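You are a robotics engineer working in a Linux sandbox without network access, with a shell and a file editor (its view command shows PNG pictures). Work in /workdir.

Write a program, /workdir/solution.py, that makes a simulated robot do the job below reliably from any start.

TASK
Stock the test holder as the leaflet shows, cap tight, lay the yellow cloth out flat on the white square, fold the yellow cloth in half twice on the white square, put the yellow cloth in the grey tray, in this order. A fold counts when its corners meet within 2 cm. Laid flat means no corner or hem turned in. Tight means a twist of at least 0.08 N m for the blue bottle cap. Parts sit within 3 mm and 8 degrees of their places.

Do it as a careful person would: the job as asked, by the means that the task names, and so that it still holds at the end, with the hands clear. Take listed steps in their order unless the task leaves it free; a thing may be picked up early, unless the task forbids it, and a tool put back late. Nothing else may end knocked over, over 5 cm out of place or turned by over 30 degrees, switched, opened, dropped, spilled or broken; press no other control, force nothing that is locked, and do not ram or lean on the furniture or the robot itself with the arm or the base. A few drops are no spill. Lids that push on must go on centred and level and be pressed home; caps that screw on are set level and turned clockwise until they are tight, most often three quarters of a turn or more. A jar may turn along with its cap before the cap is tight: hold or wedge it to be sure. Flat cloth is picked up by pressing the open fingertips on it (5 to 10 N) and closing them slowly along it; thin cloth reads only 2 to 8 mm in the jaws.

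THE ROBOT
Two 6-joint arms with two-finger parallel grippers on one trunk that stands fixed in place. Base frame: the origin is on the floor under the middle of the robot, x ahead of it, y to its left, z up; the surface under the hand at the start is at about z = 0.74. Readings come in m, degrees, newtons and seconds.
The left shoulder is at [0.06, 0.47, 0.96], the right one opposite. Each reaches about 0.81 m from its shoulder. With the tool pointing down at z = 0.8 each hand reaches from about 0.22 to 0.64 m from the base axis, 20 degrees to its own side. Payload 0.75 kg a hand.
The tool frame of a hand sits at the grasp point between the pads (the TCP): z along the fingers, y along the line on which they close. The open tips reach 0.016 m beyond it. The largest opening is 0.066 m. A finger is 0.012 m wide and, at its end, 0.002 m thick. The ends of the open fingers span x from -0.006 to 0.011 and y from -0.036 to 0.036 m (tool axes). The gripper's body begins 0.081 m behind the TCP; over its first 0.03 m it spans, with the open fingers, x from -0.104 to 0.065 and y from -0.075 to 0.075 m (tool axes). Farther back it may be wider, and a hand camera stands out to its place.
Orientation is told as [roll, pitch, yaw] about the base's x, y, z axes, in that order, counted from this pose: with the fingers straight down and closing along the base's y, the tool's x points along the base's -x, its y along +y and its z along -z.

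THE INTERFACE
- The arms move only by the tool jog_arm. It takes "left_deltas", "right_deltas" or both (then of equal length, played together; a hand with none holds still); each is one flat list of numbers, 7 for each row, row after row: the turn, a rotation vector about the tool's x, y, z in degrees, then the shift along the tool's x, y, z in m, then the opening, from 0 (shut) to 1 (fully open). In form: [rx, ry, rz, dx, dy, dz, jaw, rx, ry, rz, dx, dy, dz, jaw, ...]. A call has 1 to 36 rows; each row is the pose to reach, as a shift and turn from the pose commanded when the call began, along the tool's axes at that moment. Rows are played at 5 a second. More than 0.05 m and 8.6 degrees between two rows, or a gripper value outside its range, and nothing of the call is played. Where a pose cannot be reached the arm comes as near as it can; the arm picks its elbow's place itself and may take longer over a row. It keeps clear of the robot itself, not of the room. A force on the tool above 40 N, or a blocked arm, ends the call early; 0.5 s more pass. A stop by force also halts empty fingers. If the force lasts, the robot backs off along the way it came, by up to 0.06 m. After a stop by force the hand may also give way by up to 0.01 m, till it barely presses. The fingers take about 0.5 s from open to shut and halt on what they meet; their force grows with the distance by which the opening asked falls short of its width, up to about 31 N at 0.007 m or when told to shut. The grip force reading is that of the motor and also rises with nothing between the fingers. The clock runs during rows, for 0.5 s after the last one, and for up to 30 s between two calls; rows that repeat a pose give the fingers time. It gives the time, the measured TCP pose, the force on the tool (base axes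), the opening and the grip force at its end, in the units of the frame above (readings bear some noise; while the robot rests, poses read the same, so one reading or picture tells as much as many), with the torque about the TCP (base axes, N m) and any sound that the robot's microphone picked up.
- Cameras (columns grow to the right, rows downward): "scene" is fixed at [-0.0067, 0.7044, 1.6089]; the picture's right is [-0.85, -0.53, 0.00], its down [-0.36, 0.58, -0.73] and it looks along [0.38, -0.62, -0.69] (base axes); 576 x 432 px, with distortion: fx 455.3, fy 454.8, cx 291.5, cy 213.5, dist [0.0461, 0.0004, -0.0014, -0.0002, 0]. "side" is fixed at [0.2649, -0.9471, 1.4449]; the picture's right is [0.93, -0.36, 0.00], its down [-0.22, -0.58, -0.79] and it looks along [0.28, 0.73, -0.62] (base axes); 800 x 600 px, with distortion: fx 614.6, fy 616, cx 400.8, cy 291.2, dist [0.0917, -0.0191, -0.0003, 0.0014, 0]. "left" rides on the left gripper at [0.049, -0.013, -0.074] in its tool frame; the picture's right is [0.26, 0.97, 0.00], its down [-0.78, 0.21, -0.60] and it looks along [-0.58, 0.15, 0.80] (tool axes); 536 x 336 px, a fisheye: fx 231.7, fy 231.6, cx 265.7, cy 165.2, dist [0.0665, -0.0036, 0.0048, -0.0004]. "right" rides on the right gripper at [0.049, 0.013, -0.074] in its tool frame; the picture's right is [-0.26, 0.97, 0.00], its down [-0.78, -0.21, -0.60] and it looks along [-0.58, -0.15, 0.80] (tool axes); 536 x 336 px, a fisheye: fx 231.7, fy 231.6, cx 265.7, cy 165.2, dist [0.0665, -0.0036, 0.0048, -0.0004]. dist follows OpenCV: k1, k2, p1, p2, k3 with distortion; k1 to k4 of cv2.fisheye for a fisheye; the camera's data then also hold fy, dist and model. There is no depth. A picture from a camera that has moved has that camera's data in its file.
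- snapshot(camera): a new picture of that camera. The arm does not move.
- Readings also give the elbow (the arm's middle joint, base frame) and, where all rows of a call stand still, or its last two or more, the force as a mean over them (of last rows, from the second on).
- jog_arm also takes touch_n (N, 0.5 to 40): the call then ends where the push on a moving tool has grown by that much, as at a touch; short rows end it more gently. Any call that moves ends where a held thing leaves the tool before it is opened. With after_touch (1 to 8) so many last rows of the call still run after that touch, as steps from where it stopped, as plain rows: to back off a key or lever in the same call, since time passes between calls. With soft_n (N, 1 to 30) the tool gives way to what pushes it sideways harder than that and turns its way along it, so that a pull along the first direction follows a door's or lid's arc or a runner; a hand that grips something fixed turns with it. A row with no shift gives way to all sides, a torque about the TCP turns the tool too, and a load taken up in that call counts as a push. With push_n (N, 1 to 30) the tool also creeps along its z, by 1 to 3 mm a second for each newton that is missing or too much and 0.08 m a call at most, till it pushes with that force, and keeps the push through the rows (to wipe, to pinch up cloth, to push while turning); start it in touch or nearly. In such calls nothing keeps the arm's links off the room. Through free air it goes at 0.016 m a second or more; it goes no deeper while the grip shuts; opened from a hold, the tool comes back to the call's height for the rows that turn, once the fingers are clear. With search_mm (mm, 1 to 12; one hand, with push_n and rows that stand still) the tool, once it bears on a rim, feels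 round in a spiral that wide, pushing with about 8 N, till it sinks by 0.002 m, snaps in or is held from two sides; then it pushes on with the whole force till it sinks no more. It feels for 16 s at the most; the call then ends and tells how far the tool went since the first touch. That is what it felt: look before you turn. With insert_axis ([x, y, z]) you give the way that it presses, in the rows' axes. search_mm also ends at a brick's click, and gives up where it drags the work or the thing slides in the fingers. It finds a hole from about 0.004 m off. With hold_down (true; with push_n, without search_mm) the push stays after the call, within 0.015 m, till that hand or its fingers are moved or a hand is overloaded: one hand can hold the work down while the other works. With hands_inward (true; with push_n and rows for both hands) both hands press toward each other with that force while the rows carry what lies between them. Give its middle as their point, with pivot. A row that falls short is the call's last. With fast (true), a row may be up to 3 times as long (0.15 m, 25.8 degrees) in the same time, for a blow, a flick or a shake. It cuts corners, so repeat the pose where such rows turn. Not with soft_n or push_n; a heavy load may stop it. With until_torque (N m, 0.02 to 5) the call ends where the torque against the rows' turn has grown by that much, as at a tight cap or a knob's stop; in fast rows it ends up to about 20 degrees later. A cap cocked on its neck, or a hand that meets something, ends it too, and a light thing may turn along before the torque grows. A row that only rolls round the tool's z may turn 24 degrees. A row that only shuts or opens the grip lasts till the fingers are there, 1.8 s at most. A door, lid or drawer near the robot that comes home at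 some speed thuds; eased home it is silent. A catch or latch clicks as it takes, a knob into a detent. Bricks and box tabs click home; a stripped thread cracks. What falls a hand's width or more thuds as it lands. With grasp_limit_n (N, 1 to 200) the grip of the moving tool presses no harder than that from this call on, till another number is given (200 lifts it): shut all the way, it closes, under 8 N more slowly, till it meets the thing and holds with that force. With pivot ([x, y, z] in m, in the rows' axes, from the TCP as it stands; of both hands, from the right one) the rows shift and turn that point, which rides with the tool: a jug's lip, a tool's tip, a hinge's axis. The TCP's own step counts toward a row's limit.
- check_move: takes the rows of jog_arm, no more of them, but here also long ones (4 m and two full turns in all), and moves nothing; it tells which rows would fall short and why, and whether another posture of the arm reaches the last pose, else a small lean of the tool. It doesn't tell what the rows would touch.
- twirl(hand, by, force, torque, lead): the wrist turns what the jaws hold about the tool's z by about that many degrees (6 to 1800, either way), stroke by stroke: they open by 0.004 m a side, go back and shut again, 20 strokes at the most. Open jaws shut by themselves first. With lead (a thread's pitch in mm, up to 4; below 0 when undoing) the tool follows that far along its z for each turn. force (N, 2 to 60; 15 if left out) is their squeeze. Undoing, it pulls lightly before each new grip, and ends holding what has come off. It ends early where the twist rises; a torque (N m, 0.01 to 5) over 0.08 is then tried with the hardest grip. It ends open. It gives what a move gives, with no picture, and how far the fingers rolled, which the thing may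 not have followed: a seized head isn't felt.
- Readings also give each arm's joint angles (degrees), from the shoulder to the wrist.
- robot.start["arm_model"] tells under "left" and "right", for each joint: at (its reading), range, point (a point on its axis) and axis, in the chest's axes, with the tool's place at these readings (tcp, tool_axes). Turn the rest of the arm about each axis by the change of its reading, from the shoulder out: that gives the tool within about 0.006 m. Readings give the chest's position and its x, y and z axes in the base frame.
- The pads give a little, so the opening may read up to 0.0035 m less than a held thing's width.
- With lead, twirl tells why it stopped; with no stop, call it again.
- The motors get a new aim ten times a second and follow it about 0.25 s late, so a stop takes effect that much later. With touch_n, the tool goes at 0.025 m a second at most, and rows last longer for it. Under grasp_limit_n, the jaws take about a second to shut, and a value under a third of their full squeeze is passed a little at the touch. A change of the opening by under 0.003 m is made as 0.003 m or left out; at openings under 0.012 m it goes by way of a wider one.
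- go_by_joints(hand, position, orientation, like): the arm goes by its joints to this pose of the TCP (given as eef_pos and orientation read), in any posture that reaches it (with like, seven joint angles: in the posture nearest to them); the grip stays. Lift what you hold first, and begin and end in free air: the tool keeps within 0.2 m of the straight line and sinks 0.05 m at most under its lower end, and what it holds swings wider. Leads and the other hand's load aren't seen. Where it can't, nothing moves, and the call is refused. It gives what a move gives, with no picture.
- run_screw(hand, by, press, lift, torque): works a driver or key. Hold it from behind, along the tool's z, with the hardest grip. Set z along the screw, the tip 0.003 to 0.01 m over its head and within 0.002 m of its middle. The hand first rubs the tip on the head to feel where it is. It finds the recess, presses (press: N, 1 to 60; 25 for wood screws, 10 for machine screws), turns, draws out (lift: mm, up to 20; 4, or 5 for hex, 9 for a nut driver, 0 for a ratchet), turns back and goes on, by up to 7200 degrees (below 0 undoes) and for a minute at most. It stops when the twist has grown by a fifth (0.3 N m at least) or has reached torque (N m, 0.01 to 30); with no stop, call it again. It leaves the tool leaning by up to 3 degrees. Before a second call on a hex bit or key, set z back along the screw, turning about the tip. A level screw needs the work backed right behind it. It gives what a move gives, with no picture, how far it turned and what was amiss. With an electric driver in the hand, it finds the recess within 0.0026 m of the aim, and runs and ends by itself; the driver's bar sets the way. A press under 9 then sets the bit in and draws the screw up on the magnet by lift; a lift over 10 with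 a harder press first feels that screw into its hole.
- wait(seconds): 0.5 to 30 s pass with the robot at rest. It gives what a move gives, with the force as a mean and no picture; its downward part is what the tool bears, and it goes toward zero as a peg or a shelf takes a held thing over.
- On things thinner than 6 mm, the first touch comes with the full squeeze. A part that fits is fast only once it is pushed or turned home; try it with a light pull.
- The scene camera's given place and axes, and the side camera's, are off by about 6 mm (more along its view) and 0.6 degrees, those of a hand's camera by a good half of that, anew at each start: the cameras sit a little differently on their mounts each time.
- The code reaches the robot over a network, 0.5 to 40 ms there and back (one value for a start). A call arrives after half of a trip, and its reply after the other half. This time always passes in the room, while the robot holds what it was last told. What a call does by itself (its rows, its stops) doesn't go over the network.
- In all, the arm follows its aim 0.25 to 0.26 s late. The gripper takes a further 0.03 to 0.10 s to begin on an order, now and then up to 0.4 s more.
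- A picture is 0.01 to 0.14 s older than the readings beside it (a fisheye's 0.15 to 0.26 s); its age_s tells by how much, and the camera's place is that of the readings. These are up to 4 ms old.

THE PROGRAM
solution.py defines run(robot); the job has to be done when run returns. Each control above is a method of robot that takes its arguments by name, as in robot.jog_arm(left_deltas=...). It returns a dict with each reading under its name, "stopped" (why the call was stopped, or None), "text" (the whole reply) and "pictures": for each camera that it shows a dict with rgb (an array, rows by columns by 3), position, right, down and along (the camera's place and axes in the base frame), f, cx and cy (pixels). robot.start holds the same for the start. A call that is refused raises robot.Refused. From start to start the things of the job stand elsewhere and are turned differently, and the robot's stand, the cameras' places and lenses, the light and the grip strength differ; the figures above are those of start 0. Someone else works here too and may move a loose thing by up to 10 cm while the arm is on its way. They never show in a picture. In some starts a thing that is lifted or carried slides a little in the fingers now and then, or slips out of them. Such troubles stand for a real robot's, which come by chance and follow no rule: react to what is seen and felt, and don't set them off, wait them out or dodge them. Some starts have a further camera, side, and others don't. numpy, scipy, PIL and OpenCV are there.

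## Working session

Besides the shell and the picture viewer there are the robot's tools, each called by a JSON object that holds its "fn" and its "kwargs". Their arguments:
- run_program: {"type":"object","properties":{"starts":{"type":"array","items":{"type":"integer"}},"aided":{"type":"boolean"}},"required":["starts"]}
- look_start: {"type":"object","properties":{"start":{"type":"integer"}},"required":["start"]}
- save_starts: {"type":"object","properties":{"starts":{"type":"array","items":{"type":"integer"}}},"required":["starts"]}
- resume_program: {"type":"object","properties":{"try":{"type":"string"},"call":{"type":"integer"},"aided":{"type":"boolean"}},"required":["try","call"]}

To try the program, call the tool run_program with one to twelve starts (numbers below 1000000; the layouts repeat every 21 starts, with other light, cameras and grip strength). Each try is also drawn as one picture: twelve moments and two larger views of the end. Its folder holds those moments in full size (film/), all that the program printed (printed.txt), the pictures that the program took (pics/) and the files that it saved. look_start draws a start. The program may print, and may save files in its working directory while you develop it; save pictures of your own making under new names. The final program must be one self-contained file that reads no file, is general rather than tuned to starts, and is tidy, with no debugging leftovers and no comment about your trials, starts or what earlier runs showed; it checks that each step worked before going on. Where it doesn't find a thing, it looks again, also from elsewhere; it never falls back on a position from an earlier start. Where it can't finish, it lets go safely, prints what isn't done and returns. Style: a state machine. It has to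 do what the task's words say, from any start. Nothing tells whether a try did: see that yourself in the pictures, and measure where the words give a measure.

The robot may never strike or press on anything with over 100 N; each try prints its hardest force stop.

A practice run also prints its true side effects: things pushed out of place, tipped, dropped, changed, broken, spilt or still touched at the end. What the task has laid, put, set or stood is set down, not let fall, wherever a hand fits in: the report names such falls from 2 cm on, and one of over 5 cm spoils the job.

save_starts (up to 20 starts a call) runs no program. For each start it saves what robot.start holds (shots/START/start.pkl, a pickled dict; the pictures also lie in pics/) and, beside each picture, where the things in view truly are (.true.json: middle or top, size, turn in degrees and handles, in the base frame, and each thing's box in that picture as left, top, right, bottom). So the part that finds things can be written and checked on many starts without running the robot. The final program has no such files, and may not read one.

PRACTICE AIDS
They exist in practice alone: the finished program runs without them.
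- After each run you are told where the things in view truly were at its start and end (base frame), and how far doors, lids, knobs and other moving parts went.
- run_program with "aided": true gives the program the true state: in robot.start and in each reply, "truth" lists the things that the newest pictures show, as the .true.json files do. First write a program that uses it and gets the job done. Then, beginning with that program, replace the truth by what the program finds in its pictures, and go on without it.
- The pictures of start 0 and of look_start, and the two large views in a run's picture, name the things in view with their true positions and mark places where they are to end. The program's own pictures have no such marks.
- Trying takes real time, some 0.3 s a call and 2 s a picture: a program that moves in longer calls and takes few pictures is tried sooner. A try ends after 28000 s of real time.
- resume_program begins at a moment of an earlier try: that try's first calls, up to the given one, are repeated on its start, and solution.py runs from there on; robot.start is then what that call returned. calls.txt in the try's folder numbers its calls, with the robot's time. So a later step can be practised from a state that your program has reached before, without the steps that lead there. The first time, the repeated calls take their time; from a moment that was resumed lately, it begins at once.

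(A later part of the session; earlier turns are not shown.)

```bash
cd /workdir && cat src/g_parts.py src/h_stock.py
```

```text
# ---------------------------------------------------------------- handling the parts

PAD = np.array([0.003, 0.0, 0.011])
GRIP_HEIGHT = {BOTTLE: 0.038, CAP: 0.008, LOUPE: 0.028, BRUSH: 0.056, CELL: 0.036}


def hold(shape, angle):
    """A part between the pads, in tool axes, with its top turned by an angle from the wrist toward the tool's x."""
    axis = about("y", -angle) @ -UP
    pad = PAD * [shape is not CAP, 1, 1]
    return Body(shape, pad - axis * GRIP_HEIGHT[shape], axis)


def tips_height(p, R, opening):
    return p[2] + (hand_points(opening)[0][:16] @ R[2]).min()


def pose_holding(held, body, spin):
    """The tool's pose that puts a held part where a body is, spun about the body's axis by so many degrees."""
    R = frame_around(body.axis) @ about("z", spin) @ frame_around(held.axis).T
    return body.foot - R @ held.foot, R


def pose_near(held, body, R):
    """The tool's pose that puts a held part where a body is, with the least turn from given axes."""
    R = rotation(np.cross(R @ held.axis, body.axis)) @ R
    return body.foot - R @ held.foot, R


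def slid_poses(view, body, pad, closing):
    """The few ways in which a part may have slid and swung between the pads that best suit a picture."""
    image = cv2.GaussianBlur(np.log(view.rgb * view.gains + 25).astype(np.float32), None, 1.0)
    du, dv = (cv2.Sobel(image, cv2.CV_32F, *order) / 8 for order in ((1, 0), (0, 1)))
    slopes = np.dstack([(du * du).sum(-1), (du * dv).sum(-1), (dv * dv).sum(-1)])
    level = unit(np.cross(closing, UP))
    slides = 0.001 * np.array([level * aside + np.cross(level, closing) * up for aside in range(-10, 11) for up in np.arange(-15, 16, 1.5)])
    found, chosen = [], []
    for turn in range(-24, 25, 6):
        swung = body.swung(pad, rotation(closing * np.radians(turn)))
        points, tangents = swung.edges(view.t)
        shown = unhidden(view.t, points, [swung])
        points, tangents = points[shown], tangents[shown]
        u, v = unit(view.pixels(points + 1e-4 * tangents) - view.pixels(points)).T
        uv = view.pixels(points + slides[:, None])
        seen = view.sees(points + slides[:, None], uv)
        across = np.sqrt(np.maximum(np.sum(sample(slopes, uv) * np.stack([v * v, -2 * u * v, u * u], 1), -1), 0))
        edges = np.sum(np.tanh(across / 0.08) * seen, 1) / (seen.sum(1) + 15)
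        best = np.argsort(-edges)[:25]
        poses = [swung.moved(slide, np.eye(3)) for slide in slides[best]]
        found += zip(edges[best] + 0.3 * colour_fit([view], poses) - abs(turn) / 200, poses)
    for _, pose in sorted(found, key=lambda pair: -pair[0]):
        if len(chosen) < 6 and all(np.abs(pose.skin - other.skin).max() > 0.004 for other in chosen):
            chosen.append(pose)
    return chosen


def find_hold(view, held):
    """How a part lies in the hand according to a picture; the more it differs from what was thought, the clearer it must be."""
    p, R = view.tool
    pad, thought, height = p + R @ PAD, held.moved(p, R), GRIP_HEIGHT[held.shape]
    freedoms = shifts(R[:, 0] * 0.002, R[:, 1] * 0.0005, R[:, 2] * 0.002) + turns(R[:, 1] * 1.5, R[:, 0] * 0.7)
    best = 0.3, thought
    for guess in [thought] + slid_poses(view, thought, pad, R[:, 1]):
        seen, met = fit_body([view], guess, pad, freedoms, reaches=(0.004, 0.002, 0.001, 0.0006)[guess is not thought:])
        slide = seen.at(height) - thought.at(height)
        doubt = 20 * norm(slide[:2]) + 8 * abs(slide[2]) + angle_between(seen.axis, thought.axis) / 60 + 0.12 * (guess is not thought)
        best = max(best, (met + 0.3 * colour_fit([view], [seen])[0] - doubt, seen), key=lambda pair: pair[0])
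    note("hold", round(best[0], 2), (best[1].at(height) - thought.at(height)) * 1e3, round(angle_between(best[1].axis, thought.axis), 1))
    return best[1].seen_from(p, R)


class Transfer:
    """One carry of a part: the arm, where the part is to go, the tool's poses at both ends, and the room between the fingers."""

    def __init__(self, arm, part, target, pick, place, slack):
        self.arm, self.part, self.target, self.pick, self.place, self.slack = arm, part, target, pick, place, slack


class Planner:
    """Chooses how to take a part and where to put it, by way of the bench where it cannot go straight home."""

    ANGLES = (0, 15, -15, 30, -30, 45, -45, 55, -55, 70, -70, 90, -90, 110, -110, 125, -125, 135, -135, 150, -150)

    def __init__(self, place, part, goal, roomy=True):
        """Unless `roomy`, the fingers open less, may touch the cloth, and may brush past things."""
        self.place, self.part, self.goal, self.roomy, self.known = place, part, goal, roomy, {}
        self.slack, self.least_room = (0.012, 0.0015) if roomy else (0.006, -0.0005)

    def best_pose(self, arm, body, angle):
        """The cost and the tool's pose of the best way to have a part there in a certain hold.
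        The closing fingers swing a lying brush into line, so it may be taken askew."""
        if (arm, body, angle) not in self.known:
            best = np.inf, None
            for askew in (0, 20, -20, 35, -35) if body is self.part and body.shape is BRUSH else (0,):
                if best[0] > abs(askew) / 12:
                    best = min(best, self.search(arm, body, angle, askew), key=lambda option: option[0])
            self.known[arm, body, angle] = best
        return self.known[arm, body, angle]

    def search(self, arm, body, angle, askew):
        held, options = hold(body.shape, angle), []
        opening = 2 * body.shape.radius + (0.008 if body is self.goal else self.slack + 0.0003 * abs(askew))
        swung = body.swung(body.at(GRIP_HEIGHT[body.shape]), about("z", askew))
        most_tilt = 0.52 if body is self.part and abs(body.axis[2]) < 0.5 else 0.2
        for spin in range(0, 360, 5 if most_tilt > 0.2 else 10):
            p, R = pose_holding(held, swung, spin)
            if R[2, 2] > -0.55 or abs(R[2, 1]) > most_tilt:
                continue
            p = p + UP * max(self.place.bench + 0.001 - tips_height(p, R, opening), 0.0)
            joints = [arm.joints_for(p + UP * rise, R) for rise in (0.0, 0.05)]
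            if all(q is not None for q in joints):
                cost = max(map(arm.strain, joints)) + 3 * abs(R[2, 1]) + 5 * ramp(abs(R[2, 1]), 0.18, 0.5) + abs(askew) / 12
                options.append((cost, (p, R)))
        if not options or askew and self.place.room_at(swung.skin, self.part, cloth=False).min() < 0.002:
            return np.inf, None
        poses = [(p + UP * rise, R) for _, (p, R) in options for rise in (0.0, 0.015, 0.035)]
        room = self.place.clearance(poses, opening, without=self.part, cloth=self.roomy).reshape(-1, 3).min(1)
        costs = np.where(room > self.least_room, [cost for cost, _ in options] + 2 * ramp(room, 0.009, 0.0015), np.inf)
        return costs.min(), options[np.argmin(costs)][1]

    def transfer(self, source, target):
        """The cost and the best way of one carry."""
        best = np.inf, None
        for arm in self.place.arms:
            if max(arm.distance_to(source.middle), arm.distance_to(target.middle)) > 0.76:
                continue
            for angle in self.ANGLES[:1] if target is self.goal and target.shape is CAP else self.ANGLES:
                leans = [abs(abs(angle) - angle_between(body.axis, UP)) for body in (source, target)]
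                cost = sum((lean / 45) ** 2 for lean in leans) + 0.3 * (angle < 0)
                if max(leans) < 56 and cost < best[0]:
                    ends = []
                    for body in (target, source):
                        more, pose = self.best_pose(arm, body, angle) if cost < best[0] else (np.inf, None)
                        cost, ends = cost + more, [pose] + ends
                    if cost < best[0]:
                        best = cost, Transfer(arm, source, target, *ends, self.slack)
        return best

    def free_spots(self):
        """Bare places on the bench, those that suit the arm at the holder first."""
        place, grid = self.place, Grid([0.32, -0.5], [0.62, 0.3], 0.03)
        spots = grid.xy.reshape(-1, 2)
        around = np.vstack([circle(12) * radius for radius in (0.0, 0.018, 0.036, 0.05)])
        free = place.room_at(at_height(spots[:, None] + around[:, :2], place.bench + 0.004), self.part).min(1) > 0.004
        free &= BENCH_GRID.read(place.bare, spots[:, None] + around[:24, :2]).min(1) > 0.5
        free &= np.abs(place.tray.own(at_height(spots, 0.0))[:, :2]).max(1) > Tray.HALF
        main = min(place.arms, key=lambda arm: arm.distance_to(self.goal.foot))
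        reached = np.any([(arm.distance_to(spots) < 0.72) & (arm.distance_to(self.part.middle) < 0.76) for arm in place.arms], 0)
        spots = spots[free & reached]
        cost = np.abs(main.distance_to(spots) - 0.48) + 0.15 * norm(spots - self.part.middle[:2]) + 0.04 * (spots[:, 0] < 0.34)
        return spots[np.argsort(cost)], main

    def next_transfer(self):
        direct = self.transfer(self.part, self.goal)
        if direct[0] < 4.5:
            return direct[1]
        spots, main = self.free_spots()
        shape, options, tried = self.part.shape, [(direct[0] - 2, direct[1])], []
        for spot in spots:
            if any(norm(spot - other) < 0.04 for other in tried):
                continue
            tried.append(spot)
            lying = [toward(main.heading_to(spot) + turn) for turn in (180, 140, 220, 90, 270)]
            for axes in ([] if shape is BRUSH else [[UP]]) + ([lying] if self.part.axis[2] < 0.5 else []):
                for axis in axes:
                    target = resting(shape, spot, self.place.bench, axis)
                    cost, first = self.transfer(self.part, target)
                    gain = main.distance_to(self.part.middle) - main.distance_to(spot) + 0.3 * (axis[2] - self.part.axis[2])
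                    if first:
                        rest = self.transfer(target, self.goal)[0]
                        if shape is CAP and axis is not UP:
                            upright = resting(shape, spot, self.place.bench, UP)
                            rest = 2 + self.transfer(target, upright)[0] + self.transfer(upright, self.goal)[0]
                        options.append((0.5 * cost + (rest if rest < np.inf else 14 - gain if gain > 0.03 else np.inf), first))
            if sum(cost < 13 for cost, _ in options) >= 4 or len(tried) > 14:
                break
        cost, best = min(options, key=lambda option: option[0])
        if cost == np.inf:
            raise Failed(f"no hand can get at the {shape.name}")
        return best


class Carry:
    """Carries out a transfer."""

    def __init__(self, place, transfer):
        self.place, self.transfer, self.arm, self.shape = place, transfer, transfer.arm, transfer.part.shape
        self.held = None

    def pick_up(self):
        """Look at the part from close by and take it."""
        place, arm, part, shape, (p, R) = self.place, self.arm, self.transfer.part, self.shape, self.transfer.pick
        opening = 2 * shape.radius + self.transfer.slack + 0.017 * abs(part.axis @ R[:, 1])
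        top = max(part.at(0)[2], part.at(shape.length)[2]) + shape.radius * (abs(part.axis[2]) < 0.5)
        rise = min(max(top + 0.028 - p[2], 0.04), 0.05)
        place.park(place.other(arm))
        place.travel(arm, (p + UP * rise, R), opening=max(opening, 0.04))
        view, others = place.look(arm), place.bodies(without=part)
        seen, met = settle([view], part, others)
        note("pick", round(met, 2), colour_fit([view], [seen], hiders=others), (seen.middle - part.middle) * 1e3)
        if met * colour_fit([view], [seen], hiders=others)[0] < 0.2:
            raise Moved(f"the {shape.name} is not where it was")
        p, R = pose_near(part.seen_from(p, R), seen, R)
        arm.move([(p + UP * rise * 0.6, R)], opening=opening)
        if not arm.move([(p, R)], step=0.012) or arm.pose[0][2] > p[2] + 0.008:
            raise Moved(f"something is in the way of the {shape.name}")
        q, on_bench = arm.joints_for(p, R, margin=-9.0), tips_height(p, R, opening) < place.bench + 0.0018
        if abs(arm.pose[0][2] - p[2]) > 0.0015 and not on_bench:
            play({arm: arm.commands_for([q])})
        if norm((arm.pose[0] - p)[:2]) > 0.0015 and not on_bench:
            arm.aim(np.zeros(3), p, within=0.001)
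        if on_bench:
            arm.bear(arm.joints_for(p - UP * abs(R[2, 1]) * (opening / 2 - shape.radius), R, margin=-9.0), -UP * (3 + 5 * abs(R[2, 1])))
        arm.grip(0.0, rows=3)
        place.loose.remove(part)
        note("gripped", (arm.pose[0] - p) * 1e3, arm.opening)
        if not self.grips:
            raise Moved(f"the fingers did not find the {shape.name}")
        held = seen.seen_from(*arm.pose)
        height, axis = (PAD - held.foot) @ held.axis, unit(held.axis * [1, 0, 1])
        self.held = Body(shape, held.at(height) * [1, 0, 1] - axis * height, axis)

    def way_nearer(self):
        """Where a far part is held too aslant to be lifted: a clear way to drag it toward the arm."""
        arm, body = self.arm, self.body
        if abs(arm.pose[1][2, 1]) > 0.2 and arm.distance_to(body.middle) > 0.6:
            for run, turn in itertools.product((0.08, 0.06, 0.04), (0, 25, -25, 50, -50)):
                way = toward(arm.heading_to(body.middle) + 180 + turn) * run
                poses = [(arm.pose[0] + way * share + UP * 0.002, arm.pose[1]) for share in np.linspace(0.2, 1, 5)]
                if self.place.clearance(poses, arm.opening).min() > 0.002 and arm.path_through(poses) and min(
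                        self.place.room_at(body.skin + way * share).min() for share in (0.3, 0.6, 1.0)) > 0.006:
                    return way

    def drag(self, way):
        self.arm.shift(way, step=0.008)
        self.place.loose.append(resting(self.shape, self.body.middle[:2], self.place.bench, unit(at_height(self.body.axis, 0.0))))
        self.let_go()

    @property
    def grips(self):
        width = 2 * self.shape.radius_at(GRIP_HEIGHT[self.shape] - 0.004)
        return width - 0.007 < self.arm.opening < 2 * self.shape.radius + 0.004

    @property
    def body(self):
        return self.held.moved(*self.arm.pose)

    def check_grip(self):
        if not self.grips:
            self.held = None
            raise Moved(f"the {self.shape.name} has slipped out of the fingers")

    def over(self, point, height):
        return pose_near(self.held, Body(self.shape, point + UP * height, self.transfer.target.axis), self.transfer.place[1])

    def bring_over(self, point):
        """Carry the part to a little above a point, and see how it lies in the hand by then."""
        try:
            self.place.travel(self.arm, self.over(point, 0.018), held=self.held, least_rise=0.02)
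            view = self.place.look(self.arm)
        finally:
            self.check_grip()
        self.held = find_hold(view, self.held)
        return view

    def lower_to(self, height, step):
        self.arm.shift(UP * (height - self.body.foot[2]), step=step)

    def enter(self, mouth, depth):
        """Lead the part's foot into a mouth. Tells whether it went in by a depth."""
        arm = self.arm
        arm.move([self.over(mouth, 0.006)], step=0.005)
        arm.aim(self.held.foot, mouth)
        self.lower_to(mouth[2] - depth - 0.003, 0.004)
        note("enter", (self.body.foot - mouth) * 1e3, arm.force)
        if self.body.foot[2] > mouth[2] - depth:
            arm.press(8, search_mm=4, insert_axis=(arm.pose[1].T @ -UP).tolist())
            note("searched", (self.body.foot - mouth) * 1e3, arm.force)
        self.check_grip()
        return self.body.foot[2] < mouth[2] - depth and norm((self.body.foot - mouth)[:2]) < 0.005

    def let_go(self):
        arm = self.arm
        if arm.astray:
            arm.swing(arm.q)
        arm.bear(arm.q, np.zeros(3))
        arm.grip(2 * self.shape.radius + 0.008, rows=2)
        self.held = None
        arm.shift(UP * 0.05, step=0.02)

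    def set_down(self):
        """Put the part on the bench, for another grip."""
        target = self.transfer.target
        self.bring_over(target.foot)
        self.arm.move([self.over(target.foot, 0.006), self.over(target.foot, -0.002)], step=0.005)
        self.let_go()
        self.place.loose.append(target)

    def put_back(self):
        """Put the part down where it came from."""
        transfer = self.transfer
        self.transfer = Transfer(self.arm, transfer.part, transfer.part, transfer.pick, transfer.pick, transfer.slack)
        self.set_down()

    def seat(self):
        """Put the part into its socket."""
        place, goal = self.place, self.transfer.target
        for _ in range(3):
            tube = place.holder.tube_at(goal.foot)
            view = self.bring_over(tube.at(tube.shape.length))
            holder, _ = place.holder.fit([view], shifts(*np.diag([0.002, 0.002, 0.0005])) + turns(UP * 0.3),
                                         others=[*place.seated, self.held.moved(*view.tool)], reaches=(0.003, 0.0015, 0.001))
            tube = holder.tube_at(goal.foot)
            if self.enter(tube.at(tube.shape.length), 0.003):
                self.lower_to(tube.at(Holder.PLATE)[2] - 0.002, 0.008)
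                note("home", (self.body.foot - tube.at(Holder.PLATE)) * 1e3, self.arm.force)
                if self.body.foot[2] < tube.at(Holder.PLATE)[2] + 0.008:
                    return self.let_go()
            self.lower_to(tube.at(tube.shape.length)[2] + 0.02, 0.01)
        raise Failed(f"the {self.shape.name} does not go into its socket")

    def set_on_bottle(self):
        """Put the cap on the bottle's neck, and keep hold of it."""
        place = self.place
        for _ in range(3):
            bottle = place.goals[0]
            view = self.bring_over(bottle.at(BOTTLE.length))
            bottle, _ = fit_body([view], bottle, bottle.at(BOTTLE.length), shifts(*np.diag([0.002, 0.002, 0.0005])),
                                 others=[self.held.moved(*view.tool), place.holder.tubes[0]], reaches=(0.003, 0.0015, 0.001))
            if self.enter(bottle.at(BOTTLE.length), 0.002):
                return
            self.lower_to(bottle.at(BOTTLE.length)[2] + 0.02, 0.01)
        raise Failed("the cap does not go onto the bottle")


class Capping:
    """Screws the cap down. The bottle would spin in its socket, so for the last turn it is tilted until it jams."""

    PITCH, THREAD = 0.003, 530
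    ROLL_LIMIT, JAM_TILT, TIGHT = 160, 5.5, 0.12

    def __init__(self, place, arm):
        self.place, self.arm, self.turned = place, arm, 0.0
        if arm.astray:
            arm.swing(arm.q)
        arm.bear(arm.q, -UP * 3)
        self.start = arm.pose[0]
        proper = place.goals[1].at(GRIP_HEIGHT[CAP] + PAD[2] + self.PITCH * self.THREAD / 360)
        if norm((self.start - proper)[:2]) > 0.004 or self.start[2] > proper[2] + 0.0045:
            self.start = proper
            arm.grip(2 * CAP.radius + 0.012)
            play({arm: arm.commands_for([self.joints()[0]])})
            self.new_grip()

    def joints(self, tilt=0.0):
        """Motor angles with the fingers on the cap, as far down as it has got, tilted sideways with the bottle."""
        arm, side = self.arm, toward(self.arm.heading_to(self.start) + 90)
        p = self.start - UP * self.PITCH * min(self.turned, self.THREAD) / 360
        pivot, swung = at_height(p, self.place.bench + 0.017), rotation(np.cross(UP, side) * np.radians(tilt))
        q = arm.joints_for(pivot + swung @ (p - pivot), swung @ tool_axes(arm.heading_to(p)), margin=0.0)
        if q is None:
            raise Failed("the hand cannot stand upright over the bottle")
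        return np.r_[q[:5], arm.q[5]], side

    @property
    def roll_left(self):
        return self.ROLL_LIMIT - np.degrees(self.arm.q[5])

    def new_grip(self):
        arm = self.arm
        arm.grip(2 * CAP.radius + 0.01)
        arm.roll(self.roll_left - 2 * self.ROLL_LIMIT)
        play({arm: arm.commands_for([self.joints()[0]])})
        arm.grip(0.0, rows=2)

    def turn(self, degrees):
        """Turn the cap a little further. Gives the twist that is then read."""
        twist = self.arm.roll(degrees)
        self.turned += degrees
        if abs(self.arm.opening - 2 * CAP.radius) > 0.005:
            raise Moved("the fingers have lost the cap")
        return twist

    def stroke(self, degrees, wedge=0.0, enough=np.inf):
        """Turn the cap with one grip, wedged by a sideways force if one is given, until the twist is enough.
        Gives the twists that were read."""
        q, side = self.joints(self.JAM_TILT if wedge else 0.0)
        self.arm.bear(q, side * wedge - UP * 4)
        count, twists = int(np.ceil(degrees / (25 if wedge else 80))), []
        while len(twists) < count and sum(twists[-4:-1]) / 3 < enough:
            twists.append(self.turn(degrees / count))
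        self.arm.bear(self.joints()[0], np.zeros(3))
        note("twist", wedge, round(self.turned), np.round(twists, 2), (self.arm.pose[0] - self.start) * 1e3, self.arm.opening)
        return twists

    def tighten(self):
        """Tells whether the twist rose well beyond that of the running thread."""
        twists = []
        while self.turned < 390:
            if self.roll_left < 60:
                self.new_grip()
            twists += self.stroke(min(400 - self.turned, self.roll_left))
        enough = np.clip(np.median(twists), 0.09, 0.13) + self.TIGHT
        for wedge in (6, 7, 9):
            self.new_grip()
            twists = self.stroke(self.roll_left, wedge, enough)
            if max(sum(twists[-4:-1]), sum(twists[-3:])) / 3 >= enough:
                return True
        return False
```

```bash
cd /workdir; wc -l src/*.py; ls runs | tail -30
```

```text
   175 src/a_geometry.py
   304 src/b_arm.py
   237 src/c_views.py
   206 src/d_shapes.py
   317 src/e_scene.py
   243 src/f_room.py
   182 src/g_parts.py
   229 src/h_stock.py
   896 src/i_cloth.py
   224 src/j_job.py
  3013 total
060_start38
061_start38
062_start38
063_start38
064_start38
065_start38
066_start105
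066_start106
066_start107
066_start108
066_start109
066_start110
066_start111
066_start112
066_start113
066_start114
066_start115
066_start116
067_start117
067_start118
067_start119
067_start120
067_start121
067_start122
067_start123
067_start124
067_start125
067_start127
067_start133
067_start134
```

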